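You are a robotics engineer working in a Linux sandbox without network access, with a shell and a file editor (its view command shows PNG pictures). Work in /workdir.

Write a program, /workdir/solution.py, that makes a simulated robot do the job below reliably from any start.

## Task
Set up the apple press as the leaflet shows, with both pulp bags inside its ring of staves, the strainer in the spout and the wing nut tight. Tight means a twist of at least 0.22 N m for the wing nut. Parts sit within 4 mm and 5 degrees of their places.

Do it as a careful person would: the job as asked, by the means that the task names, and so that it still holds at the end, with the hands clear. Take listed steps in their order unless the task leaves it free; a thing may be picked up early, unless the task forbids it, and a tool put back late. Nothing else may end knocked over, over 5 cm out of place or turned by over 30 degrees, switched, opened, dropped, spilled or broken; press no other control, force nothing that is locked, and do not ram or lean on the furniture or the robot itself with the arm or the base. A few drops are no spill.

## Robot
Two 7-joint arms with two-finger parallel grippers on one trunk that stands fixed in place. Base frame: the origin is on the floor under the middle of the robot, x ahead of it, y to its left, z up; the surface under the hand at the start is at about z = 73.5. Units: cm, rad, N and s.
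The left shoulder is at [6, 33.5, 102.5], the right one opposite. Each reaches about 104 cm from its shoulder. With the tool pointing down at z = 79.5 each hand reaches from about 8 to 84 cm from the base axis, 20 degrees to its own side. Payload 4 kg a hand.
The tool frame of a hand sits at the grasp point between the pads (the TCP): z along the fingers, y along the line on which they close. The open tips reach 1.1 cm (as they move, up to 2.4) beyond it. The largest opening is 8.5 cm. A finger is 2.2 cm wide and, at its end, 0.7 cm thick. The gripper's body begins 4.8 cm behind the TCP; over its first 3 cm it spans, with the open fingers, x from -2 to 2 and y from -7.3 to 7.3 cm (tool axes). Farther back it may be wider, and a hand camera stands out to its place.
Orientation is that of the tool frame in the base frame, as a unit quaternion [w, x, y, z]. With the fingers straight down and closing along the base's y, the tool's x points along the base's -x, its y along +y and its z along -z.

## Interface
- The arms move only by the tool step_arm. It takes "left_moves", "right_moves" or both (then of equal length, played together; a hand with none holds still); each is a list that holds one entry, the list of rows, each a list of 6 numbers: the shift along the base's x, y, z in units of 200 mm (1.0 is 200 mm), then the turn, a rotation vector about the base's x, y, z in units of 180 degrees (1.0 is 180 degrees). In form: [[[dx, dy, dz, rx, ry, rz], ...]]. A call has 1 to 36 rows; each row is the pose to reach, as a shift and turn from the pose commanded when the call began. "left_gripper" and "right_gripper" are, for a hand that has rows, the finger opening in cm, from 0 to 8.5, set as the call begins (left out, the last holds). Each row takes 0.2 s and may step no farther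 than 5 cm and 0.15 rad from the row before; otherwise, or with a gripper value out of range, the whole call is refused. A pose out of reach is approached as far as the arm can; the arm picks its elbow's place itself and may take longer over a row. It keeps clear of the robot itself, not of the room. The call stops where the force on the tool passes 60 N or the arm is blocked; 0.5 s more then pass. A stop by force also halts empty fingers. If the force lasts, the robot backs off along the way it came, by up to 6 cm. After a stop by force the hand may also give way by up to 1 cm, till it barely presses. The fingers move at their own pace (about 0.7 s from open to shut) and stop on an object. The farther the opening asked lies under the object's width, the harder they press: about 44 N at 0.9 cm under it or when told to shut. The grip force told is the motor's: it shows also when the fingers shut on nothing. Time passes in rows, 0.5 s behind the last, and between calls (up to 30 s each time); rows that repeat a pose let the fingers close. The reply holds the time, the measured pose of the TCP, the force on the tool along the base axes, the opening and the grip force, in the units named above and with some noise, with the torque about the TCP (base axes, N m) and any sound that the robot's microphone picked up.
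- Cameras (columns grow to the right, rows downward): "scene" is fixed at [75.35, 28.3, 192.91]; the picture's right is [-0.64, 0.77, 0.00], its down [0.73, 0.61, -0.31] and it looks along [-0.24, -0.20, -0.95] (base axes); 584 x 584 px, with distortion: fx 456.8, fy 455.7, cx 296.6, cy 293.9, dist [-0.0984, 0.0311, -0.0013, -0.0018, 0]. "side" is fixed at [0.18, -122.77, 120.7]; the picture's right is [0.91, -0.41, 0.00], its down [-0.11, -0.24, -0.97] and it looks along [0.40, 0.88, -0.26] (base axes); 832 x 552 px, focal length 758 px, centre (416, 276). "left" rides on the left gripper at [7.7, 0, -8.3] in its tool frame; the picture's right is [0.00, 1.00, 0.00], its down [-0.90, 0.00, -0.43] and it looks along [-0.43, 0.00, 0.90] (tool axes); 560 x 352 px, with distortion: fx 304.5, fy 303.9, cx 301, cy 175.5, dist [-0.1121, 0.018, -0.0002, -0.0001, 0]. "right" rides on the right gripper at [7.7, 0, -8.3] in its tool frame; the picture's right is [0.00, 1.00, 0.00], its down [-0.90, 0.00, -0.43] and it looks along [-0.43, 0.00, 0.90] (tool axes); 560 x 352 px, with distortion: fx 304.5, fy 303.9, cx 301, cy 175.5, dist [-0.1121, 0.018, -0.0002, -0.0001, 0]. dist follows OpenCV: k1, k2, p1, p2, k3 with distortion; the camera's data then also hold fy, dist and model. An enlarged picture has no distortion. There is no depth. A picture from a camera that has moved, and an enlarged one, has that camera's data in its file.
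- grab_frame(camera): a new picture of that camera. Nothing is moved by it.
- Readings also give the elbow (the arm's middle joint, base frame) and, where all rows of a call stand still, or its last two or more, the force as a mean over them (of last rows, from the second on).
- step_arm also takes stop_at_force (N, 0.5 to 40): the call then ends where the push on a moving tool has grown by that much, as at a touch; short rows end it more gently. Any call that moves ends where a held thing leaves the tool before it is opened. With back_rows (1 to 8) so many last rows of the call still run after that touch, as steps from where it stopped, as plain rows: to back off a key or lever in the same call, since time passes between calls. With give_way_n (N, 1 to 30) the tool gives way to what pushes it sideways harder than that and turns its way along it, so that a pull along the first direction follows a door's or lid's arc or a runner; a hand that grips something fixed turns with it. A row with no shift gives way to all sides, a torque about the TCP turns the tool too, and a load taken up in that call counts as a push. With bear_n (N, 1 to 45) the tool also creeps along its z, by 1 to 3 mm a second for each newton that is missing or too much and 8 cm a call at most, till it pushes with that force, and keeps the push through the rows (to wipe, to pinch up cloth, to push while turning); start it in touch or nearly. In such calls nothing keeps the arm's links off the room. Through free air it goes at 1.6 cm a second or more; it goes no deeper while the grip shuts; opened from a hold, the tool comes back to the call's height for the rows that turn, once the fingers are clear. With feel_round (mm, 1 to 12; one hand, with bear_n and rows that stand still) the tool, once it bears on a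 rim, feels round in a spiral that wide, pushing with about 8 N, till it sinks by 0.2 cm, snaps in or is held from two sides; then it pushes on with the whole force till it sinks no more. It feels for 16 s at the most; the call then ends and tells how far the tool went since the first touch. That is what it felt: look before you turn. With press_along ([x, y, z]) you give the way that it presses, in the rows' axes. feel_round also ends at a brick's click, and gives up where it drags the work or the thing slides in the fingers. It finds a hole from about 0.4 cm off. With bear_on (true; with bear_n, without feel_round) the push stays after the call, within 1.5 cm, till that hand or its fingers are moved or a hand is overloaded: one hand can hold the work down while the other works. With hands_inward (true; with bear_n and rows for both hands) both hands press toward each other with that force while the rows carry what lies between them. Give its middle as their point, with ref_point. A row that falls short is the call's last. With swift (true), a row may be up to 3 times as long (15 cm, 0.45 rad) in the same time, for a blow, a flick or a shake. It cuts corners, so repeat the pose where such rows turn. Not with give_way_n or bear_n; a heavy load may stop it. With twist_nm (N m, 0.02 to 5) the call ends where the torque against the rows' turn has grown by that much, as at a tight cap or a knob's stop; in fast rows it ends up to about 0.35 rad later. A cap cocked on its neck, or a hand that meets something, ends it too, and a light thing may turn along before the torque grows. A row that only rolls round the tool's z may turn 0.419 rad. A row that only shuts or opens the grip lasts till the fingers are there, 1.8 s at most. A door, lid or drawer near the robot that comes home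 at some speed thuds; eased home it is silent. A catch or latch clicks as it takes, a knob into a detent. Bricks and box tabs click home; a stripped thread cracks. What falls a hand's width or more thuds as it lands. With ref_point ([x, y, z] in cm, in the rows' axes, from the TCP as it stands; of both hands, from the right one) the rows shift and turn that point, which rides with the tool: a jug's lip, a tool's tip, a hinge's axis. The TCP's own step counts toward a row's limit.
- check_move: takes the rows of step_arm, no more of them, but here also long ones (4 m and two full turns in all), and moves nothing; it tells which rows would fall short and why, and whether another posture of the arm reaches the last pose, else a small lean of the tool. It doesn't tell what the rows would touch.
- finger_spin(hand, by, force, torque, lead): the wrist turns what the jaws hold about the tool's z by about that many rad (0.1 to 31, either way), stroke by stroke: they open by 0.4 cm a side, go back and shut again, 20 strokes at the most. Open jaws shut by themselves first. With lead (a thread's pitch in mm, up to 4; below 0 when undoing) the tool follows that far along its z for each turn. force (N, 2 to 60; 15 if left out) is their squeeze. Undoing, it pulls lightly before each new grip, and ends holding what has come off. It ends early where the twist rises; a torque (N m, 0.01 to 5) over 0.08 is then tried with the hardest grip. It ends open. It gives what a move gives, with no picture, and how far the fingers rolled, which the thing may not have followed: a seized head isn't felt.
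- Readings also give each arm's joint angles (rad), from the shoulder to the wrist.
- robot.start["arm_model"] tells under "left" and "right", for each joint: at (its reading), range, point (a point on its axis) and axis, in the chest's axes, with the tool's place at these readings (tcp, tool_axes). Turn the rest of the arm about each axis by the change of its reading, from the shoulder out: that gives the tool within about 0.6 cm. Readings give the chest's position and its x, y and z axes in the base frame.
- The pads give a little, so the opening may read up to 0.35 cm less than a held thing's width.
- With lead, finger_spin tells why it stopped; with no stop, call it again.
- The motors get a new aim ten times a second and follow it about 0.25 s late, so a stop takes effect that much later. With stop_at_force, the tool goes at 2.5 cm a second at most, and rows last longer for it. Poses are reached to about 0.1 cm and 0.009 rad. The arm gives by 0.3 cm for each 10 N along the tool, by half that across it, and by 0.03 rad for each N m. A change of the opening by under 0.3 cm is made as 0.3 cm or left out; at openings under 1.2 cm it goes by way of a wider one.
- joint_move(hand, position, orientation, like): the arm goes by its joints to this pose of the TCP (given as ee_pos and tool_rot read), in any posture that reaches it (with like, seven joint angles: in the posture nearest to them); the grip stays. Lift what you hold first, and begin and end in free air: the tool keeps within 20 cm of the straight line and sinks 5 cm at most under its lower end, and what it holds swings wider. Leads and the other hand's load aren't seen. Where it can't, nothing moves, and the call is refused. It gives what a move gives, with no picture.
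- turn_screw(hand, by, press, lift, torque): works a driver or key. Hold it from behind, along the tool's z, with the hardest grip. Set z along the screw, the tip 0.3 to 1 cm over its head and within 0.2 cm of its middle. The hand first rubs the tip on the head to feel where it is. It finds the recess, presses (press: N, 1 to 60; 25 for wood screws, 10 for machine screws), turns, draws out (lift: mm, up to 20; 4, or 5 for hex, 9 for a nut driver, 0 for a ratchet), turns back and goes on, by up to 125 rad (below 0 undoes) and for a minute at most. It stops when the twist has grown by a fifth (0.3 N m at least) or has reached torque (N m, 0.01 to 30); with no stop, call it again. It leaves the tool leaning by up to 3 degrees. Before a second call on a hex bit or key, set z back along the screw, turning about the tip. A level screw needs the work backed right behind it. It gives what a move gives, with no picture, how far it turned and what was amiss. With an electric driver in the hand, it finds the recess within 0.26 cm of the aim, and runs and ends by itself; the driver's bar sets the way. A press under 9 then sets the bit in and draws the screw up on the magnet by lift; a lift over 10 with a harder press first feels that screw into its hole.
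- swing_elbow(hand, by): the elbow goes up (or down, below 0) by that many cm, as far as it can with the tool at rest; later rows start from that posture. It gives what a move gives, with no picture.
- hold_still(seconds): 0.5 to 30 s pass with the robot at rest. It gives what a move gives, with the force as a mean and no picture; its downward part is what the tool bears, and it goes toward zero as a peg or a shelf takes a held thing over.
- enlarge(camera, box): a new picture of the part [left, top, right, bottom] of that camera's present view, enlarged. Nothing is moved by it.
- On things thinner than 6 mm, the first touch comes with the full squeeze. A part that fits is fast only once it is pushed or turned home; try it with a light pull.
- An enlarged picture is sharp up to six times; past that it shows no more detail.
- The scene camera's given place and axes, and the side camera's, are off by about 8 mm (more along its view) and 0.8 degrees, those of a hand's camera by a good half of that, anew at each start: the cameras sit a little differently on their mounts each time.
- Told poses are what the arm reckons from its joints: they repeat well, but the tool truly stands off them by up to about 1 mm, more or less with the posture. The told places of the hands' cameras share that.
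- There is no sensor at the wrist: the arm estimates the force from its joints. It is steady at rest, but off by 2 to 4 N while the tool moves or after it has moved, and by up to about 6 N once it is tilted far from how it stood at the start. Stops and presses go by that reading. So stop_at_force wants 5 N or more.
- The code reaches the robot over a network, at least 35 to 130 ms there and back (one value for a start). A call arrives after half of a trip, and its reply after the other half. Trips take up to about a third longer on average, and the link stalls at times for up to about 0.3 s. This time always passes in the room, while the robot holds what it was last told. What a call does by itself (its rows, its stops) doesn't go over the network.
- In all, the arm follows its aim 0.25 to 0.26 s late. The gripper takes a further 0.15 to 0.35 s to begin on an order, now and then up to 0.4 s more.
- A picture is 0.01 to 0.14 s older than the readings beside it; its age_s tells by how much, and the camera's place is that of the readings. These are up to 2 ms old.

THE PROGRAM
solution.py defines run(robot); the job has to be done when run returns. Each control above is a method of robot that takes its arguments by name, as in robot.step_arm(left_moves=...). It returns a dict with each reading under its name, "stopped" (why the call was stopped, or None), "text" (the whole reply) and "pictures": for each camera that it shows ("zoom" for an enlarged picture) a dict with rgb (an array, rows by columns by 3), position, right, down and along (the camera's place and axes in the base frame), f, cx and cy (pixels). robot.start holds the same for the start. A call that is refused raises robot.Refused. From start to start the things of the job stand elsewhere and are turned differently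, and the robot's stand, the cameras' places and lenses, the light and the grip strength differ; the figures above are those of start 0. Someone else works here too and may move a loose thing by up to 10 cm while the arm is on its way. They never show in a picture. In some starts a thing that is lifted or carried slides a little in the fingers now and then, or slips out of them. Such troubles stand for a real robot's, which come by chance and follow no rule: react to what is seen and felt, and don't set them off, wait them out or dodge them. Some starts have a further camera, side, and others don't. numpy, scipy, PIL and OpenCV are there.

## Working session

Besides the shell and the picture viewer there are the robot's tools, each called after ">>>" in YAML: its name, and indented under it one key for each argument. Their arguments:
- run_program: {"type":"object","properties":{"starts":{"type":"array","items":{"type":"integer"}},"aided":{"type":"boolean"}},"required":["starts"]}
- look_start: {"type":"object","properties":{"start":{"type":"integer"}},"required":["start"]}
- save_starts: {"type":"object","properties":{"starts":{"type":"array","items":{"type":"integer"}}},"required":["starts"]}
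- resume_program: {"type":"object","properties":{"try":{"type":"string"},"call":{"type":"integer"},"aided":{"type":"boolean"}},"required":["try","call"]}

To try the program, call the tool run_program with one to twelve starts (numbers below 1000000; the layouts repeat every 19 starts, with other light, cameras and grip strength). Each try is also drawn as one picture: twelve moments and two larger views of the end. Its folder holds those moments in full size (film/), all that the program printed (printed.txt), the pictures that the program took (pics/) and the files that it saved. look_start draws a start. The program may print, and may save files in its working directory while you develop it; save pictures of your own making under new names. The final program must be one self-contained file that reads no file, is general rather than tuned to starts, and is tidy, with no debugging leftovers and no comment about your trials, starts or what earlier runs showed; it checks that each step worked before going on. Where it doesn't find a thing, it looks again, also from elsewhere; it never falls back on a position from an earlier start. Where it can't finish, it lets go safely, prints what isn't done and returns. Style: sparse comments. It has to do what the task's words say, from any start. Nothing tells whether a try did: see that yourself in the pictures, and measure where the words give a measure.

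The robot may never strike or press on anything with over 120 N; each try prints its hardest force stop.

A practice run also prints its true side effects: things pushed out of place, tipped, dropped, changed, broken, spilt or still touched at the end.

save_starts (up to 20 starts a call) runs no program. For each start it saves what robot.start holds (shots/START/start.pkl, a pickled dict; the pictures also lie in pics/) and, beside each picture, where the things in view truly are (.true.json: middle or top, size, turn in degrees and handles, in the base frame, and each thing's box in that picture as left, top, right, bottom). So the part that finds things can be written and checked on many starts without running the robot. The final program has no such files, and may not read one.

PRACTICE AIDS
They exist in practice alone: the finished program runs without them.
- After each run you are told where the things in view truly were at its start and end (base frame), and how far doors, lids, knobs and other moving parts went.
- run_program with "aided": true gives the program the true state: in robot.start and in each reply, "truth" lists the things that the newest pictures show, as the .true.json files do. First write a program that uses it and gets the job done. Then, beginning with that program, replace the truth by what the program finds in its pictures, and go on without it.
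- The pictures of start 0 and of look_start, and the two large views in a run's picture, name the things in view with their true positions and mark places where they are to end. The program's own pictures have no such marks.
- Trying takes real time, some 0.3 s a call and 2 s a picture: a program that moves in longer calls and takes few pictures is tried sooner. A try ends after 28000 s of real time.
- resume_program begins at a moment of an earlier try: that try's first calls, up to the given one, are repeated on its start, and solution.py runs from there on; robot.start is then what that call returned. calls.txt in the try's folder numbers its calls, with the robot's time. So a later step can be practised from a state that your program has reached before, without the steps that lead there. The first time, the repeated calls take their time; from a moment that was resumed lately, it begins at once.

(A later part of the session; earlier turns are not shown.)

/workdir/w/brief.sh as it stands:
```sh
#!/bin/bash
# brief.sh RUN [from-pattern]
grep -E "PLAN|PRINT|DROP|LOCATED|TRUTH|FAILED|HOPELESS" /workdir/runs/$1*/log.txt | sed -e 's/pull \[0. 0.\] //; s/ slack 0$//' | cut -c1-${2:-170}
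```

>>> run_program:
  starts: [60,61,62,63,64,65,66,67,68,69]

```text
start 60: the program ran to its end; ended at 1267 s after 518 calls; force stops 0; side effects: none; picture: runs/023_start60/film.png
truly, at the start (base frame, cm): apple press pan middle [55.5, 10.6, 83.4], turned -94.0 degrees; beech stave middle [53.9, 32.7, 79.6], turned 12.0 degrees; beech stave middle [59.2, 33.9, 79.6], turned 12.0 degrees; beech stave middle [64.5, 35.0, 79.6], turned 12.0 degrees; beech stave middle [55.0, 27.6, 79.6], turned 12.0 degrees; beech stave middle [60.3, 28.8, 79.6], turned 12.0 degrees; beech stave middle [65.6, 30.0, 79.6], turned 12.0 degrees; beech stave middle [54.3, -6.6, 79.6], turned 7.0 degrees; beech stave middle [59.6, -6.0, 79.6], turned 7.0 degrees; beech stave middle [65.0, -5.3, 79.6], turned 7.0 degrees; beech stave middle [54.9, -11.8, 79.6], turned 7.0 degrees; beech stave middle [60.3, -11.1, 79.6], turned 7.0 degrees; beech stave middle [65.6, -10.5, 79.6], turned 7.0 degrees; apple pulp bag middle [65.9, 44.7, 76.5], turned 102.0 degrees; apple pulp bag middle [54.3, 46.6, 76.5], turned -47.0 degrees; spout strainer middle [43.1, 36.0, 75.8], turned -128.0 degrees
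truly, at the end (base frame, cm): apple press pan middle [55.5, 10.6, 83.4], turned -94.0 degrees; beech stave middle [54.7, 4.9, 84.0], turned -19.0 degrees; beech stave middle [57.8, 4.6, 84.0], turned -169.0 degrees; beech stave middle [60.6, 6.0, 84.0], turned -139.0 degrees; beech stave middle [61.2, 14.4, 84.0], turned -49.0 degrees; beech stave middle [62.5, 11.7, 84.0], turned -79.0 degrees; beech stave middle [62.4, 8.5, 84.0], turned 71.0 degrees; beech stave middle [52.8, 15.0, 84.0], turned -139.0 degrees; beech stave middle [55.5, 16.4, 84.0], turned 11.0 degrees; beech stave middle [58.6, 16.2, 84.0], turned -19.0 degrees; beech stave middle [51.0, 12.4, 84.0], turned 71.0 degrees; beech stave middle [50.8, 9.3, 84.0], turned -79.0 degrees; beech stave middle [52.2, 6.6, 84.0], turned -49.0 degrees; apple pulp bag middle [57.0, 13.4, 81.5], turned 84.0 degrees; apple pulp bag middle [56.5, 7.7, 81.5], turned -92.0 degrees; spout strainer middle [44.7, 11.3, 80.4], turned 86.0 degrees
[517] done

start 61: the program ran to its end; ended at 1273 s after 516 calls; force stops 0; side effects: none; picture: runs/023_start61/film.png
truly, at the start (base frame, cm): apple press pan middle [50.0, 12.4, 83.4], turned -91.0 degrees; beech stave middle [52.6, 37.2, 79.6], turned 21.0 degrees; beech stave middle [57.7, 39.1, 79.6], turned 21.0 degrees; beech stave middle [62.7, 41.0, 79.6], turned 21.0 degrees; beech stave middle [54.5, 32.3, 79.6], turned 21.0 degrees; beech stave middle [59.5, 34.2, 79.6], turned 21.0 degrees; beech stave middle [64.6, 36.1, 79.6], turned 21.0 degrees; beech stave middle [51.1, -2.8, 79.6], turned -1.0 degrees; beech stave middle [56.5, -2.9, 79.6], turned -1.0 degrees; beech stave middle [61.9, -3.0, 79.6], turned -1.0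 degrees; beech stave middle [51.0, -8.0, 79.6], turned -1.0 degrees; beech stave middle [56.4, -8.1, 79.6], turned -1.0 degrees; beech stave middle [61.8, -8.2, 79.6], turned -1.0 degrees; apple pulp bag middle [35.8, 51.4, 76.5], turned 0.0 degrees; apple pulp bag middle [41.1, 63.9, 76.5], turned 38.0 degrees; spout strainer middle [42.7, 34.4, 75.8], turned -100.0 degrees
truly, at the end (base frame, cm): apple press pan middle [50.0, 12.4, 83.4], turned -91.0 degrees; beech stave middle [49.6, 6.7, 84.0], turned 164.0 degrees; beech stave middle [52.7, 6.6, 84.0], turned -166.0 degrees; beech stave middle [55.3, 8.1, 84.0], turned -136.0 degrees; beech stave middle [55.5, 16.7, 84.0], turned 134.0 degrees; beech stave middle [57.0, 13.9, 84.0], turned -76.0 degrees; beech stave middle [57.0, 10.8, 84.0], turned -106.0 degrees; beech stave middle [47.0, 16.7, 84.0], turned -136.0 degrees; beech stave middle [49.7, 18.2, 84.0], turned 14.0 degrees; beech stave middle [52.8, 18.2, 84.0], turned -16.0 degrees; beech stave middle [45.4, 14.1, 84.0], turned 74.0 degrees; beech stave middle [45.4, 10.9, 84.0], turned -76.0 degrees; beech stave middle [46.9, 8.2, 84.0], turned -45.0 degrees; apple pulp bag middle [51.4, 15.3, 81.5], turned 87.0 degrees; apple pulp bag middle [51.3, 9.6, 81.5], turned -88.0 degrees; spout strainer middle [39.2, 12.6, 80.4], turned 89.0 degrees
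[515] done

start 62: the program ran to its end; ended at 1347 s after 525 calls; force stops 0; side effects: none; picture: runs/023_start62/film.png
truly, at the start (base frame, cm): apple press pan middle [45.6, 14.6, 83.4], turned -176.0 degrees; beech stave middle [38.3, 38.7, 79.6], turned 4.0 degrees; beech stave middle [43.7, 39.1, 79.6], turned 4.0 degrees; beech stave middle [49.1, 39.5, 79.6], turned 4.0 degrees; beech stave middle [38.7, 33.5, 79.6], turned 4.0 degrees; beech stave middle [44.1, 33.9, 79.6], turned 4.0 degrees; beech stave middle [49.5, 34.3, 79.6], turned 4.0 degrees; beech stave middle [46.3, -3.0, 79.6], turned -5.0 degrees; beech stave middle [51.7, -3.5, 79.6], turned -5.0 degrees; beech stave middle [57.1, -4.0, 79.6], turned -5.0 degrees; beech stave middle [45.8, -8.2, 79.6], turned -5.0 degrees; beech stave middle [51.2, -8.7, 79.6], turned -5.0 degrees; beech stave middle [56.6, -9.2, 79.6], turned -5.0 degrees; apple pulp bag middle [27.4, 46.0, 76.5], turned -92.0 degrees; apple pulp bag middle [35.6, 67.0, 76.5], turned 75.0 degrees; spout strainer middle [29.1, 30.9, 75.8], turned -99.0 degrees
truly, at the end (base frame, cm): apple press pan middle [45.6, 14.6, 83.4], turned -176.0 degrees; beech stave middle [39.9, 14.5, 84.0], turned 79.0 degrees; beech stave middle [40.1, 11.4, 84.0], turned -71.0 degrees; beech stave middle [51.6, 12.3, 84.0], turned -101.0 degrees; beech stave middle [41.2, 17.2, 84.0], turned 50.0 degrees; beech stave middle [43.8, 19.0, 84.0], turned 20.0 degrees; beech stave middle [47.7, 7.7, 84.0], turned -161.0 degrees; beech stave middle [41.8, 8.8, 84.0], turned 139.0 degrees; beech stave middle [44.6, 7.5, 84.0], turned 169.0 degrees; beech stave middle [50.2, 9.5, 84.0], turned -131.0 degrees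; beech stave middle [46.8, 19.2, 84.0], turned -11.0 degrees; beech stave middle [49.6, 17.9, 84.0], turned 139.0 degrees; beech stave middle [51.4, 15.3, 84.0], turned -71.0 degrees; apple pulp bag middle [42.9, 13.3, 81.5], turned -177.0 degrees; apple pulp bag middle [48.6, 13.5, 81.5], turned 7.0 degrees; spout strainer middle [44.8, 25.3, 80.4], turned 4.0 degrees
[524] done

start 63: the program ran to its end; ended at 1285 s after 524 calls; force stops 0; side effects: none; picture: runs/023_start63/film.png
truly, at the start (base frame, cm): apple press pan middle [52.3, 3.1, 83.4], turned -83.0 degrees; beech stave middle [55.6, 26.5, 79.6], turned -11.0 degrees; beech stave middle [60.9, 25.5, 79.6], turned -11.0 degrees; beech stave middle [66.3, 24.5, 79.6], turned -11.0 degrees; beech stave middle [54.7, 21.4, 79.6], turned -11.0 degrees; beech stave middle [60.0, 20.4, 79.6], turned -11.0 degrees; beech stave middle [65.3, 19.4, 79.6], turned -11.0 degrees; beech stave middle [50.0, -16.8, 79.6], turned 7.0 degrees; beech stave middle [55.3, -16.1, 79.6], turned 7.0 degrees; beech stave middle [60.7, -15.4, 79.6], turned 7.0 degrees; beech stave middle [50.7, -22.0, 79.6], turned 7.0 degrees; beech stave middle [56.0, -21.3, 79.6], turned 7.0 degrees; beech stave middle [61.4, -20.6, 79.6], turned 7.0 degrees; apple pulp bag middle [28.4, 5.1, 76.5], turned 126.0 degrees; apple pulp bag middle [34.7, 40.2, 76.5], turned 25.0 degrees; spout strainer middle [36.5, 29.5, 75.8], turned -97.0 degrees
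truly, at the end (base frame, cm): apple press pan middle [52.3, 3.1, 83.4], turned -83.0 degrees; beech stave middle [52.7, -2.7, 84.0], turned 172.0 degrees; beech stave middle [55.8, -2.3, 84.0], turned -158.0 degrees; beech stave middle [59.5, 2.5, 84.0], turned -98.0 degrees; beech stave middle [57.2, 8.0, 84.0], turned -38.0 degrees; beech stave middle [59.1, 5.5, 84.0], turned -68.0 degrees; beech stave middle [58.3, -0.4, 84.0], turned -128.0 degrees; beech stave middle [47.6, 4.1, 84.0], turned 82.0 degrees; beech stave middle [48.0, 1.0, 84.0], turned 112.0 degrees; beech stave middle [49.8, -1.5, 84.0], turned 142.0 degrees; beech stave middle [48.8, 6.9, 84.0], turned 52.0 degrees; beech stave middle [51.3, 8.8, 84.0], turned 22.0 degrees; beech stave middle [54.4, 9.2, 84.0], turned -8.0 degrees; apple pulp bag middle [54.0, 0.4, 81.5], turned -81.0 degrees; apple pulp bag middle [53.3, 6.2, 81.5], turned 96.0 degrees; spout strainer middle [41.6, 1.9, 80.4], turned 97.0 degrees
[418] Trouble: the right arm was held up
[419] Trouble: the right arm was held up
[523] done

start 64: the program ran to its end; ended at 791 s after 298 calls; force stops 0; side effects: none; picture: runs/023_start64/film.png
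truly, at the start (base frame, cm): apple press pan middle [67.5, 2.8, 83.4], turned -95.0 degrees; beech stave middle [67.7, 33.7, 79.6], turned -21.0 degrees; beech stave middle [72.7, 31.8, 79.6], turned -21.0 degrees; beech stave middle [77.7, 29.8, 79.6], turned -21.0 degrees; beech stave middle [65.8, 28.9, 79.6], turned -21.0 degrees; beech stave middle [70.8, 26.9, 79.6], turned -21.0 degrees; beech stave middle [75.8, 24.9, 79.6], turned -21.0 degrees; beech stave middle [64.2, -15.3, 79.6], turned -2.0 degrees; beech stave middle [69.6, -15.5, 79.6], turned -2.0 degrees; beech stave middle [75.0, -15.7, 79.6], turned -2.0 degrees; beech stave middle [64.0, -20.5, 79.6], turned -2.0 degrees; beech stave middle [69.4, -20.7, 79.6], turned -2.0 degrees; beech stave middle [74.8, -20.9, 79.6], turned -2.0 degrees; apple pulp bag middle [51.0, 37.1, 76.5], turned 95.0 degrees; apple pulp bag middle [56.8, 50.6, 76.5], turned -44.0 degrees; spout strainer middle [49.9, 21.2, 75.8], turned -96.0 degrees
truly, at the end (base frame, cm): apple press pan middle [67.5, 2.8, 83.4], turned -95.0 degrees; beech stave middle [67.7, 33.7, 79.6], turned -21.0 degrees; beech stave middle [72.7, 31.8, 79.6], turned -21.0 degrees; beech stave middle [77.7, 29.8, 79.6], turned -21.0 degrees; beech stave middle [65.8, 28.9, 79.6], turned -21.0 degrees; beech stave middle [70.8, 26.9, 79.6], turned -21.0 degrees; beech stave middle [75.8, 24.9, 79.6], turned -21.0 degrees; beech stave middle [64.2, -15.3, 79.6], turned -2.0 degrees; beech stave middle [69.6, -15.5, 79.6], turned -2.0 degrees; beech stave middle [75.0, -15.7, 79.6], turned -2.0 degrees; beech stave middle [64.0, -20.5, 79.6], turned -2.0 degrees; beech stave middle [69.4, -20.7, 79.6], turned -2.0 degrees; beech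 stave middle [74.8, -20.9, 79.6], turned -2.0 degrees; apple pulp bag middle [69.1, 5.5, 81.5], turned 83.0 degrees; apple pulp bag middle [55.9, -4.9, 75.5], turned 150.0 degrees; spout strainer middle [56.7, 3.8, 80.4], turned 85.0 degrees
[91] Trouble: the pulp bag has been moved
[118] Trouble: the pulp bag slipped out of the fingers
[199] Trouble: the pulp bag did not stay in its place
[238] Trouble: the pulp bag did not stay in its place
[279] Trouble: the pulp bag did not stay in its place
[295] Stopped: there is no way to bring the pulp bag to its place
[297] ['1 x pulp bag not in place', '12 x stave not in place', '1 x hoop not in place', '1 x plate not in place', '1

start 65: the program ran to its end; ended at 2059 s after 839 calls; force stops 0; side effects: none; picture: runs/023_start65/film.png
truly, at the start (base frame, cm): apple press pan middle [54.7, 3.9, 83.4], turned -94.0 degrees; beech stave middle [44.0, 25.5, 79.6], turned -5.0 degrees; beech stave middle [49.4, 25.1, 79.6], turned -5.0 degrees; beech stave middle [54.8, 24.6, 79.6], turned -5.0 degrees; beech stave middle [43.6, 20.3, 79.6], turned -5.0 degrees; beech stave middle [49.0, 19.9, 79.6], turned -5.0 degrees; beech stave middle [54.4, 19.5, 79.6], turned -5.0 degrees; beech stave middle [41.2, -18.4, 79.6], turned 8.0 degrees; beech stave middle [46.5, -17.6, 79.6], turned 8.0 degrees; beech stave middle [51.9, -16.8, 79.6], turned 8.0 degrees; beech stave middle [41.9, -23.5, 79.6], turned 8.0 degrees; beech stave middle [47.3, -22.7, 79.6], turned 8.0 degrees; beech stave middle [52.6, -21.9, 79.6], turned 8.0 degrees; apple pulp bag middle [75.5, 32.0, 76.5], turned 71.0 degrees; apple pulp bag middle [40.1, 45.5, 76.5], turned -20.0 degrees; spout strainer middle [33.3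, 21.6, 75.8], turned -96.0 degrees
truly, at the end (base frame, cm): apple press pan middle [54.7, 3.9, 83.4], turned -94.0 degrees; beech stave middle [54.0, -1.8, 84.0], turned -19.0 degrees; beech stave middle [57.1, -2.0, 84.0], turned 11.0 degrees; beech stave middle [61.8, 5.0, 84.0], turned -79.0 degrees; beech stave middle [57.9, 9.5, 84.0], turned 162.0 degrees; beech stave middle [60.5, 7.8, 84.0], turned 131.0 degrees; beech stave middle [61.6, 1.9, 84.0], turned -109.0 degrees; beech stave middle [52.0, 8.4, 84.0], turned 41.0 degrees; beech stave middle [54.8, 9.7, 84.0], turned -169.0 degrees; beech stave middle [59.9, -0.7, 84.0], turned 41.0 degrees; beech stave middle [50.2, 5.8, 84.0], turned 71.0 degrees; beech stave middle [50.0, 2.7, 84.0], turned 101.0 degrees; beech stave middle [51.4, -0.1, 84.0], turned 131.0 degrees; apple pulp bag middle [56.3, 6.7, 81.5], turned 84.0 degrees; apple pulp bag middle [55.8, 0.9, 81.5], turned -90.0 degrees; spout strainer middle [44.0, 4.7, 80.4], turned 86.0 degrees
[372] Trouble: the block slipped out of the fingers
[432] Trouble: the wing nut slipped out of the fingers
[464] Trouble: the pan has been moved
[511] Trouble: the pan has been moved
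[552] Trouble: the pan has been moved
[592] Trouble: the pan has been moved
[633] Trouble: the pan has been moved
[677] Trouble: the pan has been moved
[725] Trouble: the pan has been moved
[768] Trouble: the pan has been moved
[807] Trouble: the pan has been moved
[836] Stopped: there is no way to bring the wing nut to its place
[838] ['1 x wing nut not in place', 'wing nut not tight']

start 66: the program ran to its end; ended at 1225 s after 478 calls; force stops 0; side effects: none; picture: runs/023_start66/film.png
truly, at the start (base frame, cm): apple press pan middle [60.9, -0.4, 83.4], turned -82.0 degrees; beech stave middle [61.8, 26.8, 79.6], turned -30.0 degrees; beech stave middle [66.5, 24.1, 79.6], turned -30.0 degrees; beech stave middle [71.2, 21.5, 79.6], turned -30.0 degrees; beech stave middle [59.2, 22.3, 79.6], turned -30.0 degrees; beech stave middle [63.9, 19.6, 79.6], turned -30.0 degrees; beech stave middle [68.6, 16.9, 79.6], turned -30.0 degrees; beech stave middle [50.6, -19.0, 79.6], turned -31.0 degrees; beech stave middle [55.2, -21.8, 79.6], turned -31.0 degrees; beech stave middle [59.8, -24.6, 79.6], turned -31.0 degrees; beech stave middle [47.9, -23.5, 79.6], turned -31.0 degrees; beech stave middle [52.5, -26.3, 79.6], turned -31.0 degrees; beech stave middle [57.1, -29.1, 79.6], turned -31.0 degrees; apple pulp bag middle [44.7, 31.5, 76.5], turned 57.0 degrees; apple pulp bag middle [52.9, 42.9, 76.5], turned -174.0 degrees; spout strainer middle [41.9, 16.4, 75.8], turned -98.0 degrees
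truly, at the end (base frame, cm): apple press pan middle [60.9, -0.4, 83.4], turned -82.0 degrees; beech stave middle [56.6, -2.6, 84.0], turned -67.0 degrees; beech stave middle [58.5, -5.0, 84.0], turned -37.0 degrees; beech stave middle [67.6, 2.1, 84.0], turned -67.0 degrees; beech stave middle [57.3, 3.4, 84.0], turned 53.0 degrees; beech stave middle [56.2, 0.5, 84.0], turned 83.0 degrees; beech stave middle [65.7, 4.5, 84.0], turned -37.0 degrees; beech stave middle [61.4, -6.2, 84.0], turned -7.0 degrees; beech stave middle [64.4, -5.8, 84.0], turned 23.0 degrees; beech stave middle [68.0, -1.0, 84.0], turned 83.0 degrees; beech stave middle [59.8, 5.3, 84.0], turned -157.0 degrees; beech stave middle [62.9, 5.7, 84.0], turned -7.0 degrees; beech stave middle [66.8, -3.9, 84.0], turned 53.0 degrees; apple pulp bag middle [61.8, 2.5, 81.5], turned 95.0 degrees; apple pulp bag middle [62.6, -3.1, 81.5], turned -79.0 degrees; spout strainer middle [50.2, -1.9, 80.4], turned 98.0 degrees
[422] Trouble: the pan has been moved
[458] Trouble: the wing nut was missed
[475] Stopped: there is no way to bring the wing nut to its place
[477] ['1 x wing nut not in place', 'wing nut not tight']

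start 67: the program ran to its end; ended at 1372 s after 575 calls; force stops 0; side effects: none; picture: runs/023_start67/film.png
truly, at the start (base frame, cm): apple press pan middle [51.0, 9.9, 83.4], turned -96.0 degrees; beech stave middle [44.8, 36.7, 79.6], turned 2.0 degrees; beech stave middle [50.2, 36.9, 79.6], turned 2.0 degrees; beech stave middle [55.6, 37.0, 79.6], turned 2.0 degrees; beech stave middle [44.9, 31.5, 79.6], turned 2.0 degrees; beech stave middle [50.3, 31.7, 79.6], turned 2.0 degrees; beech stave middle [55.7, 31.8, 79.6], turned 2.0 degrees; beech stave middle [48.6, -9.4, 79.6], turned -1.0 degrees; beech stave middle [54.0, -9.5, 79.6], turned -1.0 degrees; beech stave middle [59.4, -9.6, 79.6], turned -1.0 degrees; beech stave middle [48.5, -14.6, 79.6], turned -1.0 degrees; beech stave middle [53.9, -14.7, 79.6], turned -1.0 degrees; beech stave middle [59.3, -14.8, 79.6], turned -1.0 degrees; apple pulp bag middle [34.4, 46.5, 76.5], turned -125.0 degrees; apple pulp bag middle [40.0, 58.5, 76.5], turned -162.0 degrees; spout strainer middle [35.7, 35.5, 75.8], turned -85.0 degrees
truly, at the end (base frame, cm): apple press pan middle [51.0, 9.9, 83.4], turned -96.0 degrees; beech stave middle [50.1, 4.2, 84.0], turned -21.0 degrees; beech stave middle [53.2, 3.8, 84.0], turned -171.0 degrees; beech stave middle [56.0, 5.1, 84.0], turned 39.0 degrees; beech stave middle [56.9, 13.5, 84.0], turned -51.0 degrees; beech stave middle [58.2, 10.7, 84.0], turned -81.0 degrees; beech stave middle [57.8, 7.6, 84.0], turned -111.0 degrees; beech stave middle [48.4, 14.4, 84.0], turned 39.0 degrees; beech stave middle [51.3, 15.7, 84.0], turned 9.0 degrees; beech stave middle [54.3, 15.3, 84.0], turned -21.0 degrees; beech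 stave middle [46.6, 11.9, 84.0], turned 69.0 degrees; beech stave middle [46.3, 8.8, 84.0], turned -81.0 degrees; beech stave middle [47.6, 6.0, 84.0], turned -51.0 degrees; apple pulp bag middle [52.6, 12.6, 81.5], turned 82.0 degrees; apple pulp bag middle [52.0, 6.9, 81.5], turned -94.0 degrees; spout strainer middle [40.3, 11.0, 80.4], turned -96.0 degrees
[106] Trouble: the pulp bag slipped out of the fingers
[574] done

start 68: the program ran to its end; ended at 1239 s after 485 calls; force stops 0; side effects: none; picture: runs/023_start68/film.png
truly, at the start (base frame, cm): apple press pan middle [63.1, 8.7, 83.4], turned 92.0 degrees; beech stave middle [70.6, 33.1, 79.6], turned -19.0 degrees; beech stave middle [75.7, 31.3, 79.6], turned -19.0 degrees; beech stave middle [80.8, 29.6, 79.6], turned -19.0 degrees; beech stave middle [68.9, 28.1, 79.6], turned -19.0 degrees; beech stave middle [74.1, 26.4, 79.6], turned -19.0 degrees; beech stave middle [79.2, 24.6, 79.6], turned -19.0 degrees; beech stave middle [62.1, -8.6, 79.6], turned -10.0 degrees; beech stave middle [67.4, -9.6, 79.6], turned -10.0 degrees; beech stave middle [72.7, -10.5, 79.6], turned -10.0 degrees; beech stave middle [61.2, -13.8, 79.6], turned -10.0 degrees; beech stave middle [66.5, -14.7, 79.6], turned -10.0 degrees; beech stave middle [71.8, -15.6, 79.6], turned -10.0 degrees; apple pulp bag middle [76.3, 49.8, 76.5], turned 163.0 degrees; apple pulp bag middle [55.1, 44.7, 76.5], turned -8.0 degrees; spout strainer middle [46.2, 28.6, 75.8], turned -93.0 degrees
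truly, at the end (base frame, cm): apple press pan middle [63.1, 8.7, 83.4], turned 92.0 degrees; beech stave middle [66.0, 13.0, 84.0], turned -43.0 degrees; beech stave middle [67.7, 10.4, 84.0], turned -73.0 degrees; beech stave middle [67.8, 7.3, 84.0], turned -103.0 degrees; beech stave middle [60.6, 2.8, 84.0], turned -13.0 degrees; beech stave middle [63.7, 2.9, 84.0], turned 17.0 degrees; beech stave middle [66.3, 4.5, 84.0], turned 47.0 degrees; beech stave middle [57.5, 12.7, 84.0], turned 47.0 degrees; beech stave middle [60.2, 14.3, 84.0], turned 17.0 degrees; beech stave middle [63.3, 14.5, 84.0], turned -13.0 degrees; beech stave middle [56.1, 10.0, 84.0], turned -103.0 degrees; beech stave middle [56.2, 6.9, 84.0], turned 107.0 degrees; beech stave middle [57.8, 4.2, 84.0], turned -43.0 degrees; apple pulp bag middle [62.1, 11.4, 81.5], turned 90.0 degrees; apple pulp bag middle [62.0, 5.7, 81.5], turned -86.0 degrees; spout strainer middle [73.9, 9.1, 80.4], turned 92.0 degrees
[410] Trouble: the wing nut slipped out of the fingers
[438] Trouble: the wing nut slipped out of the fingers
[462] Trouble: the wing nut slipped out of the fingers
[481] Stopped: there is no way to bring the wing nut to its place
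[484] ['1 x wing nut not in place', 'wing nut not tight']

start 69: the program ran to its end; ended at 1327 s after 545 calls; force stops 0; side effects: none; picture: runs/023_start69/film.png
truly, at the start (base frame, cm): apple press pan middle [55.9, -0.7, 83.4], turned -82.0 degrees; beech stave middle [53.1, 24.0, 79.6], turned -11.0 degrees; beech stave middle [58.4, 22.9, 79.6], turned -11.0 degrees; beech stave middle [63.7, 21.8, 79.6], turned -11.0 degrees; beech stave middle [52.1, 18.9, 79.6], turned -11.0 degrees; beech stave middle [57.4, 17.8, 79.6], turned -11.0 degrees; beech stave middle [62.7, 16.7, 79.6], turned -11.0 degrees; beech stave middle [49.5, -18.2, 79.6], turned 3.0 degrees; beech stave middle [54.9, -17.9, 79.6], turned 3.0 degrees; beech stave middle [60.3, -17.6, 79.6], turned 3.0 degrees; beech stave middle [49.7, -23.4, 79.6], turned 3.0 degrees; beech stave middle [55.1, -23.1, 79.6], turned 3.0 degrees; beech stave middle [60.5, -22.8, 79.6], turned 3.0 degrees; apple pulp bag middle [42.0, 32.4, 76.5], turned -152.0 degrees; apple pulp bag middle [39.9, 51.1, 76.5], turned 66.0 degrees; spout strainer middle [39.2, 22.3, 75.8], turned -92.0 degrees
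truly, at the end (base frame, cm): apple press pan middle [55.9, -0.7, 83.4], turned -82.0 degrees; beech stave middle [56.4, -6.4, 84.0], turned 173.0 degrees; beech stave middle [59.5, -6.0, 84.0], turned -157.0 degrees; beech stave middle [62.6, 1.9, 84.0], turned -67.0 degrees; beech stave middle [57.8, 5.4, 84.0], turned -7.0 degrees; beech stave middle [60.7, 4.3, 84.0], turned -37.0 degrees; beech stave middle [63.0, -1.2, 84.0], turned -97.0 degrees; beech stave middle [53.5, -5.3, 84.0], turned 143.0 degrees; beech stave middle [51.1, 0.2, 84.0], turned 83.0 degrees; beech stave middle [61.9, -4.1, 84.0], turned 53.0 degrees; beech stave middle [51.6, -2.8, 84.0], turned 113.0 degrees; beech stave middle [52.3, 3.1, 84.0], turned 53.0 degrees; beech stave middle [54.7, 5.0, 84.0], turned 23.0 degrees; apple pulp bag middle [56.8, 2.3, 81.5], turned 96.0 degrees; apple pulp bag middle [57.5, -3.3, 81.5], turned -81.0 degrees; spout strainer middle [45.2, -2.2, 80.4], turned 98.0 degrees
[371] Trouble: the block has been moved
[544] done
```

```bash
cd /workdir; for s in 65 66 68; do echo == $s; w/brief.sh 023_start$s 200 | sed -n '/PLAN washer/,$p' | head -24; done; echo == 63; grep -A12 -B12 "held up" runs/023_start63/log.txt | cut -c1-220 | head -50
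```

```text
== 65
[405] PLAN washer right cost 1.8 w 3.2 g 7 tray (32.75 16.61 78.23 y-65.7 t0.0) -> pan (55.90 3.83 93.83 y-3.7 t0.0) slack 0.45
[424] PLAN wing nut right cost 2.5 w 8.0 g 0 table (32.51 -20.13 75.42 y-37.5 t30.0) -> pan (55.87 3.32 95.28 y86.3 t60.0)
[432] PRINT Trouble: the wing nut slipped out of the fingers
[449] LOCATED wing nut (38.58 -25.05 74.91 y89.7 t89.1) [ 36.93 -25.04  74.88] table
[449] PLAN wing nut left cost 4.3 w 8.0 g 4 table (36.47 -25.10 75.47 y179.6 t5.6) -> pan (55.46 3.44 94.98 y41.3 t90.0)
[464] PRINT Trouble: the pan has been moved
[493] LOCATED pan (55.83 3.77 73.50 y169.4 t0.0) [54.65  4.   83.35] table
[493] PLAN wing nut left cost 4.1 w 8.0 g 3 table (36.40 -25.31 75.45 y173.8 t12.2) -> pan (55.94 4.35 95.08 y-100.6 t80.0)
[511] PRINT Trouble: the pan has been moved
[540] LOCATED pan (55.84 3.74 73.50 y176.5 t0.0) [54.64  3.81 83.35] table
[540] PLAN wing nut left cost 4.9 w 8.0 g 12 table (36.57 -25.26 75.47 y-6.3 t5.6) -> pan (55.31 3.47 94.98 y-153.5 t90.0)
[552] PRINT Trouble: the pan has been moved
[581] LOCATED pan (55.81 3.77 73.50 y176.5 t0.0) [54.61  3.85 83.35] table
[581] PLAN wing nut left cost 5.2 w 8.0 g 11 table (36.42 -25.38 75.45 y-6.3 t12.2) -> pan (55.37 3.39 95.08 y-138.5 t80.0)
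[592] PRINT Trouble: the pan has been moved
[620] LOCATED pan (55.79 3.77 73.50 y176.4 t0.0) [54.6   3.84 83.35] table
[620] PLAN wing nut right cost 5.4 w 8.0 g 4 table (36.44 -25.41 75.47 y175.4 t5.6) -> pan (56.06 3.24 94.98 y116.4 t90.0)
[633] PRINT Trouble: the pan has been moved
[662] LOCATED pan (56.00 3.90 73.50 y176.2 t0.0) [54.8   3.97 83.35] table
[662] PLAN wing nut left cost 5.8 w 8.0 g 4 table (36.59 -25.31 75.47 y174.6 t5.6) -> pan (55.55 3.50 94.98 y41.2 t90.0)
[677] PRINT Trouble: the pan has been moved
[706] LOCATED pan (55.82 3.73 73.50 y176.5 t0.0) [54.62  3.8  83.35] table
[706] PLAN wing nut left cost 5.6 w 8.0 g 3 table (36.62 -25.26 75.45 y172.6 t12.2) -> pan (56.00 4.29 95.08 y-108.5 t80.0)
[725] PRINT Trouble: the pan has been moved
== 66
[393] PLAN washer right cost 2.3 w 3.2 g 7 tray (41.11 11.47 78.23 y-67.9 t0.0) -> pan (62.08 -0.25 93.83 y7.8 t0.0) slack 0.45
[409] PLAN wing nut right cost 3.1 w 8.0 g 4 table (40.86 -5.70 75.49 y83.5 t0.0) -> pan (61.60 0.11 94.98 y-37.2 t90.0)
[422] PRINT Trouble: the pan has been moved
[451] LOCATED pan (62.03 -0.26 73.50 y-172.3 t0.0) [60.84 -0.42 83.35] table
[451] PLAN wing nut right cost 2.5 w 8.0 g 3 table (40.79 -5.70 75.49 y72.8 t10.0) -> pan (62.11 -0.84 95.08 y97.7 t80.0)
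[458] PRINT Trouble: the wing nut was missed
[475] LOCATED wing nut (40.06 -7.77 74.83 y-4.9 t89.5) [40.2  -6.13 74.82] table
[475] PRINT Stopped: there is no way to bring the wing nut to its place
[477] PRINT ['1 x wing nut not in place', 'wing nut not tight']
== 68
[382] PLAN washer left cost 1.5 w 3.2 g 7 tray (45.92 23.61 78.23 y-92.9 t0.0) -> pan (62.00 8.66 93.83 y-178.0 t0.0) slack 0.45
[398] PLAN wing nut right cost 2.7 w 8.0 g 1 table (51.25 -15.80 75.46 y-1.0 t20.0) -> pan (62.02 8.10 95.18 y92.0 t70.0)
[410] PRINT Trouble: the wing nut slipped out of the fingers
[427] LOCATED wing nut (45.94 -16.29 73.50 y100.6 t0.0) [ 45.94 -16.29  75.15] table
[427] PLAN wing nut left cost 0.3 w 8.0 g 7 table (45.94 -16.29 76.19 y10.6 t0.0) -> pan (62.00 8.66 95.57 y-88.0 t0.0)
[438] PRINT Trouble: the wing nut slipped out of the fingers
[455] LOCATED wing nut (45.02 -4.25 73.50 y102.8 t0.0) [45.02 -4.25 75.15] table
[455] PLAN wing nut left cost 0.2 w 8.0 g 6 table (44.92 -4.27 76.19 y12.8 t10.0) -> pan (62.00 8.76 95.57 y-88.0 t10.0)
[462] PRINT Trouble: the wing nut slipped out of the fingers
[481] LOCATED wing nut (56.67 -4.66 74.88 y58.1 t89.6) [55.27 -3.79 74.87] table
[481] PRINT Stopped: there is no way to bring the wing nut to its place
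[484] PRINT ['1 x wing nut not in place', 'wing nut not tight']
== 63
[410] HOLD wing nut pic 86 [1.01 0.91] (dz0.04 x0.05 p-0.6 y0.0) 
[410] fit spindle pics [86] (53.47 3.23 73.50 y-173.0 t0.0) moved [ 0.04 -0.04  0.  ] [0. 0. 0.] sup 0.98
[411]   step r 5 {'stop_at_force': 9} t1065 [53.52  2.68 96.23] g 7.99 F [0.  0.8 0.6] M [-0.66  0.27  0.19]  
[412]   step r 29 {'stop_at_force': 7} t1070 [53.51  2.68 95.28] g 7.99 F [0.2 1.6 2.6] M [-0.65  0.24  0.25] stopped in row 21 (right hand): the force on the tool changed by as much as was asked; the commanded pose now 
[412] LOWERED wing nut short 0.13 offset [ 0.04 -0.04  0.  ]
[413]   step r 2 {'right_gripper': 8.5} t1071 [53.5   2.68 95.27] g 8.51 F [0.4 1.4 2.4] M [-0.65  0.3   0.24]  
[414]   step r 6  t1073 [ 53.49   2.7  100.33] g 8.51 F [-1.9  2.1  1. ] M [-0.49  0.11 -0.41]  
[415] fit wing nut pics [87] (53.46 3.33 92.88 y-172.8 t0.0) moved [0.04 0.05 0.  ] [0.   0.   0.29] sup 0.96
[415] fit spindle pics [87] (53.42 3.28 73.50 y-173.0 t0.0) moved [0. 0. 0.] [0. 0. 0.] sup 0.00
[416]   step r 9  t1076 [ 53.48   2.72 110.31] g 8.51 F [0.8 2.4 1.7] M [-0.54  0.24  0.14]  
[417]   step r 2 {'right_gripper': 4.6} t1078 [ 53.49   2.71 110.29] g 4.62 F [0.9 2.4 1.6] M [-0.54  0.22  0.16]  
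[418]   join r   t1080 [53.26  5.3  96.18] g 4.48 F [-11.1   8.1  35.1] M [-1.37 -1.11 -0.04]  
[418] PRINT Trouble: the right arm was held up
[419]   step r 7  t1083 [ 53.69   4.33 101.3 ] g 4.62 F [0.8 2.7 0.9] M [-0.64  0.14  0.06]  
[419] PRINT Trouble: the right arm was held up
[420]   step r 3  t1084 [ 53.64   4.33 103.79] g 4.62 F [1.1 1.1 0.8] M [-0.28  0.16  0.11]  
[421]   join r   t1086 [ 53.43   3.25 104.5 ] g 4.62 F [-2.  -0.1  0.2] M [ 0.02 -0.4  -0.11]  
[422]   step r 5  t1088 [53.46  3.25 99.45] g 4.62 F [-0.8  1.7 -0.4] M [-0.42 -0.23  0.17]  
[423] fit wing nut pics [88] (53.42 3.28 92.82 y161.3 t0.0) moved [0.   0.   0.04] [0.  0.  1.1] sup 0.92
[423] fit wing nut pics [88] (53.49 3.26 92.82 y160.7 t0.0) moved [ 0.07 -0.02  0.  ] [ 0.    0.   -0.63] sup 0.91
[424]   step r 2  t1089 [53.41  3.3  99.35] g 4.62 F [-0.6  1.2 -0.5] M [-0.23 -0.24  0.09]  
[425]   step r 4  t1091 [53.47  3.28 99.41] g 4.62 F [-1.6  1.1  0.5] M [-0.16 -0.29  0.08]  
[426]   step r 3 {'stop_at_force': 8} t1093 [53.43  3.26 96.35] g 4.62 F [-0.3  0.7  0.3] M [-0.1  -0.02  0.16]  
[427]   step r 14 {'twist_nm': 0.3} t1097 [53.46  3.28 96.37] g 4.62 F [-0.6  0.6 -0.7] M [-0.15 -0.12  0.03]  
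[428]   step r 6  t1099 [53.37  3.27 99.43] g 4.62 F [-0.9  1.3 -1.7] M [-0.23 -0.31 -0.02]  
[429] fit wing nut pics [89] (53.42 3.28 92.79 y-169.1 t0.0) moved [0.   0.   0.06] [ 0.    0.   -0.59] sup 0.90
[429] fit wing nut pics [89] (53.42 3.27 92.79 y-169.2 t0.0) moved [ 0.   -0.01  0.  ] [ 0.    0.   -0.07] sup 0.91
```

```bash
cd /workdir; sed -n '414,423p' runs/023_start63/calls.txt | cut -c1-400; ls runs/023_start63; grep -n "PLAN wing" runs/023_start6*/log.txt | cut -c1-200 | grep -v start65; w/brief.sh 023_start64 200
```

```text
414 1076.0 s step_arm
415 1077.6 s step_arm
416 1080.5 s joint_move
417 1082.6 s step_arm
418 1083.9 s step_arm
419 1086.3 s joint_move
420 1087.9 s step_arm
421 1088.0 s enlarge
422 1089.3 s step_arm
423 1091.1 s step_arm
calls.txt
film
film.png
log.txt
out.pkl
pics
printed.txt
side_end.png
solution.py
runs/023_start60/log.txt:552:[396] PLAN wing nut left cost 2.4 w 8.0 g 1 table (36.41 -9.66 75.46 y147.9 t20.0) pull [0. 0.] -> pan (56.83 11.02 95.18 y-108.9 t70.0) slack 0
runs/023_start61/log.txt:545:[389] PLAN wing nut left cost 2.4 w 8.0 g 1 table (39.80 -10.55 75.46 y-45.9 t20.0) pull [0. 0.] -> pan (51.36 13.07 95.18 y-105.8 t70.0) slack 0
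runs/023_start62/log.txt:557:[401] PLAN wing nut right cost 2.4 w 8.0 g 1 table (25.43 11.24 75.46 y-163.8 t20.0) pull [0. 0.] -> pan (45.92 12.82 95.18 y109.6 t70.0) slack 0
runs/023_start63/log.txt:554:[398] PLAN wing nut right cost 2.4 w 8.0 g 1 table (37.42 -17.31 75.46 y-23.9 t20.0) pull [0. 0.] -> pan (53.49 2.72 95.18 y97.0 t70.0) slack 0
runs/023_start66/log.txt:565:[409] PLAN wing nut right cost 3.1 w 8.0 g 4 table (40.86 -5.70 75.49 y83.5 t0.0) pull [0. 0.] -> pan (61.60 0.11 94.98 y-37.2 t90.0) slack 0
runs/023_start66/log.txt:613:[451] PLAN wing nut right cost 2.5 w 8.0 g 3 table (40.79 -5.70 75.49 y72.8 t10.0) pull [0. 0.] -> pan (62.11 -0.84 95.08 y97.7 t80.0) slack 0
runs/023_start67/log.txt:583:[416] PLAN wing nut right cost 2.4 w 8.0 g 1 table (33.53 0.99 75.46 y-11.9 t20.0) pull [0. 0.] -> pan (52.44 9.26 95.18 y114.2 t70.0) slack 0
runs/023_start68/log.txt:554:[398] PLAN wing nut right cost 2.7 w 8.0 g 1 table (51.25 -15.80 75.46 y-1.0 t20.0) pull [0. 0.] -> pan (62.02 8.10 95.18 y92.0 t70.0) slack 0
runs/023_start68/log.txt:593:[427] PLAN wing nut left cost 0.3 w 8.0 g 7 table (45.94 -16.29 76.19 y10.6 t0.0) pull [0. 0.] -> pan (62.00 8.66 95.57 y-88.0 t0.0) slack 0
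runs/023_start68/log.txt:633:[455] PLAN wing nut left cost 0.2 w 8.0 g 6 table (44.92 -4.27 76.19 y12.8 t10.0) pull [0. 0.] -> pan (62.00 8.76 95.57 y-88.0 t10.0) slack 0
runs/023_start69/log.txt:586:[420] PLAN wing nut left cost 2.5 w 8.0 g 3 table (41.40 -22.26 75.49 y1.7 t10.0) pull [0. 0.] -> pan (57.30 0.01 95.08 y-112.1 t80.0) slack 0
[68] PLAN strainer left cost 0.3 w 2.6 g 0 tray (49.88 21.12 78.88 y-6.2 t0.0) -> pan (56.75 3.68 83.48 y174.9 t0.0)
[86] PLAN pulp bag left cost 1.6 w 3.9 g 29 table (54.86 48.40 79.82 y-134.2 t20.0) -> pan (65.68 0.02 84.82 y174.9 t20.0)
[91] PRINT Trouble: the pulp bag has been moved
[108] LOCATED pulp bag (63.37 52.12 73.50 y-57.0 t0.0) [63.37 52.12 76.5 ] table
[108] PLAN pulp bag left cost 1.6 w 3.9 g 41 table (61.04 50.60 79.82 y33.0 t20.0) -> pan (65.68 0.02 84.82 y-5.1 t20.0)
[118] PRINT Trouble: the pulp bag slipped out of the fingers
[135] LOCATED pulp bag (63.13 -3.76 82.30 y66.5 t88.4) [65.96 -4.74 82.38] table
[135] PLAN pulp bag left cost 3.7 w 3.9 g 5 table (48.12 36.83 79.82 y4.3 t20.0) -> pan (66.18 5.70 84.82 y-5.1 t20.0)
[152] PLAN pulp bag right cost 1.5 w 6.0 g 89 table (65.94 -4.72 83.37 y-109.1 t1.7) -> table (51.66 -5.00 76.43 y-0.0 t20.0)
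[172] PLAN pulp bag left cost 4.9 w 6.0 g 83 table (49.23 -4.96 76.02 y-0.0 t58.0) -> table (55.48 43.03 79.44 y-151.3 t65.7)
[199] PRINT Trouble: the pulp bag did not stay in its place
[215] LOCATED pulp bag (63.51 39.64 75.50 y150.6 t90.0) [60.95 41.2  75.5 ] table
[215] PLAN pulp bag left cost 5.1 w 6.0 g 93 table (59.47 38.78 76.02 y58.7 t58.0) -> table (55.48 43.03 79.44 y-151.3 t65.7)
[238] PRINT Trouble: the pulp bag did not stay in its place
[254] LOCATED pulp bag (58.35 42.73 75.50 y53.8 t90.0) [60.91 41.17 75.5 ] table
[254] PLAN pulp bag right cost 5.3 w 6.0 g 93 table (59.43 38.74 76.02 y58.7 t58.0) -> table (52.06 -9.15 79.44 y-178.7 t65.7)
[279] PRINT Trouble: the pulp bag did not stay in its place
[295] LOCATED pulp bag (57.48 -2.45 75.16 y-99.4 t87.7) [55.98 -5.05 75.29] table
[295] PRINT Stopped: there is no way to bring the pulp bag to its place
[297] PRINT ['1 x pulp bag not in place', '12 x stave not in place', '1 x hoop not in place', '1 x plate not in place', '1 x block not in place', '1 x washer not in place', '1 x wing nut not in place'
```

```bash
cd /workdir/w; cat lib.py; cat p3.py; cat p4.py
```

```text
import glob,pickle,time
for _f in sorted(glob.glob('/workdir/src/*.py')): exec(compile(open(_f).read(),_f,'exec'))
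np.set_printoptions(precision=3,suppress=True,linewidth=170)
def mkview(p,err=np.eye(4),gap=8.5,margin=.6): return View(p if p['rgb'].ndim==3 else dict(p,rgb=cv2.imdecode(p['rgb'],1)),p['tp'],p.get('gap',gap),p.get('err',err),margin)
def draw(v,items,k=1,im=None):
    if im is None:
        im=v.rgb[:,:,::-1].copy(); im[v.blocked>0]=im[v.blocked>0]*.6+np.array([80,0,0])
        im=cv2.resize(im,None,fx=k,fy=k,interpolation=cv2.INTER_CUBIC)
    for sh,T in items:
        P=v.edges(sh,T)[:,:3] if (sh.solids or len(sh.creases)) else apply(T,sh.cloud)
        for p in (v.project(P)+.5)*k-.5: cv2.circle(im,(int(p[0]*16),int(p[1]*16)),14,(0,255,0),-1,cv2.LINE_AA,4)
    return im
def sheet(ims,n,out='/workdir/w/a.png'):
    h=max(i.shape[0] for i in ims); w=max(i.shape[1] for i in ims)
    T=np.zeros((h*((len(ims)+n-1)//n),w*n,3),np.uint8)
    for k,i in enumerate(ims): T[k//n*h:k//n*h+i.shape[0],k%n*w:k%n*w+i.shape[1]]=i
    cv2.imwrite(out,T)
def fmt(T): return '(%.2f %.2f %.2f %.1f)'%(*pos(T),np.degrees(yaw_of(T)))
import os
if os.path.exists('/workdir/w/a.png'): os.remove('/workdir/w/a.png')
def load(d):
    o=pickle.load(open('/workdir/runs/%s/out.pkl'%d,'rb')); o['V']=lambda i:mkview(o['pics'][i],margin=o['pics'][i]['margin'])
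    for f in o['fits']: f['th']=[Thing(globals()[n],T) for n,T in f['things']]; f['sh']=globals()[f['shape']]
    return o
from p2 import *
P=builtins.print
for m in ('c127','c165','c202','c1046','c317','c472'):
    j=job_from('021_start25',m)
    p,txt=step(j,BAG); P(m,txt,'tilt %.0f'%np.degrees(np.arccos(abs(p.goal.T[2,2]))),fmt(p.goal.T@p.grasp.tool),p.goal.way)
j=job_from('021_start42','c102')
b=[t for t in j.every(BAG) if not t.holder][0]
for yaw in (85.3,93):
    b.put(flat(51.31,15.48,78.5,rad(yaw))); P(step(j,BAG)[1])
from p2 import *
P=builtins.print
j=job_from('022_start50','l217'); a=j.right
bag=j.lost[0]; T=shifted(bag.T@GRASPS[BAG][93].tool,[0,0,0]); P(fmt(T))
a.T=a.aim=T; a.q=a.solve(T)[0]; a.gap=4.52; P(a.q,a.solve(T)[1])
goal=pose((30,-54,110),hand_rot(PI))
up,down,q=j.route(a,goal,4.52); P([fmt(u) for u in up],len(down),q)
q0=a.solve(up[-1])[0]; P(q0)
for T in a.arc(up[-1],q0,down[-1],q): P(fmt(T),'%.1f'%j.room(a,4.52,T,20),end=' | ')
P([ (t.shape.name,pos(t.T).round(0)) for t in j.inside(None)])
```

```bash
cd /workdir; sed -n '/PLAN wing/,$p' runs/023_start68/log.txt | grep -E "step|join|PLAN|PRINT|HOLD" | awk '/PLAN/{p=1} /PRINT/{print; p=0} p' | cut -c1-190; echo; sed -n '/PLAN wing/,/PRINT/p' runs/023_start65/log.txt | grep -E "step|join|PLAN|PRINT|HOLD" | head -9 | cut -c1-190
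```

```text
[398] PLAN wing nut right cost 2.7 w 8.0 g 1 table (51.25 -15.80 75.46 y-1.0 t20.0) pull [0. 0.] -> pan (62.02 8.10 95.18 y92.0 t70.0) slack 0
[399]   step l 3  t984 [ 61.9    8.78 101.03] g 4.05 F [-1.6  0.8 -1. ] M [-0.07 -0.13 -0.14]  
[400]   join l   t989 [ 52.48  41.73 108.18] g 4.05 F [-1.1 -0.8 -1.2] M [ 0.25 -0.09  0.08]  
[401]   join l   t993 [ 30.    54.01 110.03] g 4.05 F [-0.6  1.6  0.5] M [ 0.03 -0.17  0.07]  
[402]   step r 2 {'right_gripper': 8.5} t994 [ 30.   -53.97 109.99] g 8.53 F [ 0.3 -1.8 -1.1] M [ 0.4  -0.01  0.01]  
[403]   join r   t998 [ 47.73 -40.03  99.66] g 8.53 F [ 0.8 -3.  -1.9] M [ 0.63  0.02 -0.13]  
[404]   join r   t1001 [ 51.24 -15.84  82.98] g 8.53 F [ 0.6  0.2 -1. ] M [ 0.08 -0.1  -0.07]  
[405]   step r 3  t1002 [ 51.24 -15.83  80.48] g 8.53 F [-1.  -0.1 -0.3] M [ 0.   -0.26 -0.01]  
[407]   step r 4 {'stop_at_force': 9} t1005 [ 51.13 -15.86  75.4 ] g 8.53 F [-0.4 -0.2 -0.9] M [-0.01 -0.16  0.05]  
[408]   step r 2 {'right_gripper': 6.5} t1007 [ 51.14 -15.86  75.43] g 7.99 F [-0.1 -0.3 -0.1] M [ 0.02 -0.14  0.04]  
[409]   step r 6  t1008 [ 51.17 -15.86  80.42] g 7.99 F [-1.2 -1.9 -1.8] M [ 0.33 -0.27 -0.17]  
[410]   step r 15  t1010 [ 51.16 -15.89  85.02] g 6.53 F [ 0.6 -0.3  0.7] M [ 0.08 -0.09 -0.19] stopped in row 4 (right hand): the held thing left the tool; the commanded pose is now the mea
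[410] PRINT Trouble: the wing nut slipped out of the fingers
[427] PLAN wing nut left cost 0.3 w 8.0 g 7 table (45.94 -16.29 76.19 y10.6 t0.0) pull [0. 0.] -> pan (62.00 8.66 95.57 y-88.0 t0.0) slack 0
[428]   join r   t1067 [ 30.02 -53.99 109.95] g 8.53 F [ 1.7 -2.4 -0.7] M [ 0.46  0.09 -0.03]  
[429]   step l 2 {'left_gripper': 8.5} t1068 [ 30.02  54.01 110.02] g 8.53 F [-0.8  1.1  0.2] M [-0.03 -0.08 -0.04]  
[430]   join l   t1073 [ 55.92  28.49 103.62] g 8.53 F [ 0.1 -1.1 -0.1] M [ 0.16  0.21 -0.02]  
[431]   join l   t1077 [ 45.97 -16.28  91.11] g 8.53 F [-0.7  1.1  0.4] M [ 0.05 -0.06 -0.1 ]  
[432]   step l 9  t1079 [ 45.95 -16.26  81.19] g 8.53 F [-0.5  0.1  0.3] M [0.12 0.01 0.11]  
[434]   step l 4 {'stop_at_force': 9} t1082 [ 46.   -16.08  76.13] g 8.53 F [-0.7  0.8  0.2] M [ 0.08 -0.09  0.1 ]  
[435]   step l 2 {'left_gripper': 6.5} t1083 [ 46.   -16.08  76.17] g 7.99 F [-1.6  0.7  0.6] M [ 0.1  -0.21  0.09]  
[436]   step l 6  t1085 [ 45.99 -16.14  81.2 ] g 7.99 F [-0.7 -0.5 -2.7] M [ 0.28 -0.08 -0.18]  
[437]   step l 7  t1087 [ 46.02 -16.13  88.69] g 7.99 F [-2.1  1.3 -1.2] M [ 0.08 -0.44 -0.03]  
[438]   join l   t1091 [55.11 -6.06 94.55] g 6.53 F [-1.9  2.   0.6] M [-0.17 -0.32 -0.12] stopped (left hand): the held thing left the tool; the commanded pose is now the measured one ['hea
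[438] PRINT Trouble: the wing nut slipped out of the fingers
[455] PLAN wing nut left cost 0.2 w 8.0 g 6 table (44.92 -4.27 76.19 y12.8 t10.0) pull [0. 0.] -> pan (62.00 8.76 95.57 y-88.0 t10.0) slack 0
[456]   join l   t1155 [44.9  -4.26 86.21] g 8.53 F [-1.   0.1 -1. ] M [ 0.1  -0.21 -0.02]  
[457]   step l 5  t1156 [44.93 -4.22 81.16] g 8.53 F [-1.6 -0.6  0.1] M [ 0.14 -0.19  0.09]  
[459]   step l 4 {'stop_at_force': 9} t1159 [44.97 -4.24 76.14] g 8.53 F [-1.3  1.6  0.4] M [-0.13 -0.15 -0.11]  
[460]   step l 2 {'left_gripper': 6.5} t1161 [44.97 -4.25 76.18] g 7.99 F [-1.5  1.6  1.2] M [-0.11 -0.16 -0.11]  
[461]   step l 6  t1162 [44.91 -4.26 81.18] g 7.99 F [-1.3 -0.2 -2.3] M [ 0.17 -0.25 -0.07]  
[462]   step l 11  t1164 [44.88 -4.23 87.29] g 6.53 F [-2.2  2.2 -0.4] M [-0.25 -0.3  -0.22] stopped in row 5 (left hand): the held thing left the tool; the commanded pose is now the measure
[462] PRINT Trouble: the wing nut slipped out of the fingers
[481] PRINT Stopped: there is no way to bring the wing nut to its place
[484] PRINT ['1 x wing nut not in place', 'wing nut not tight']

[424] PLAN wing nut right cost 2.5 w 8.0 g 0 table (32.51 -20.13 75.42 y-37.5 t30.0) pull [0. 0.] -> pan (55.87 3.32 95.28 y86.3 t60.0) slack 0
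[425]   step r 2 {'right_gripper': 8.5} t1093 [55.89  3.84 98.54] g 8.5 F [1.7 1.  2.1] M [-0.04  0.42 -0.19]  
[426]   join r   t1097 [ 32.5  -20.12  95.49] g 8.5 F [1.  1.9 2.5] M [-0.38  0.13  0.06]  
[427]   step r 13  t1100 [ 32.49 -20.13  80.37] g 8.5 F [-1.5  0.7  2.1] M [-0.21 -0.13 -0.01]  
[429]   step r 4 {'stop_at_force': 9} t1103 [ 32.72 -20.16  75.41] g 8.5 F [0.7 0.9 2. ] M [-0.34  0.04  0.06]  
[430]   step r 2 {'right_gripper': 6.5} t1104 [ 32.73 -20.15  75.43] g 8.0 F [1.7 0.1 2.2] M [-0.32  0.18 -0.02]  
[431]   step r 6  t1106 [ 32.74 -20.19  80.41] g 8.0 F [0.8 2.1 2.2] M [-0.6   0.1   0.05]  
[432]   step r 9  t1108 [ 32.75 -20.18  90.41] g 6.51 F [1.3 1.7 3.3] M [-0.41  0.08  0.07] stopped in row 9 (right hand): the held thing left the tool; the commanded pose is now the measure
[432] PRINT Trouble: the wing nut slipped out of the fingers
```

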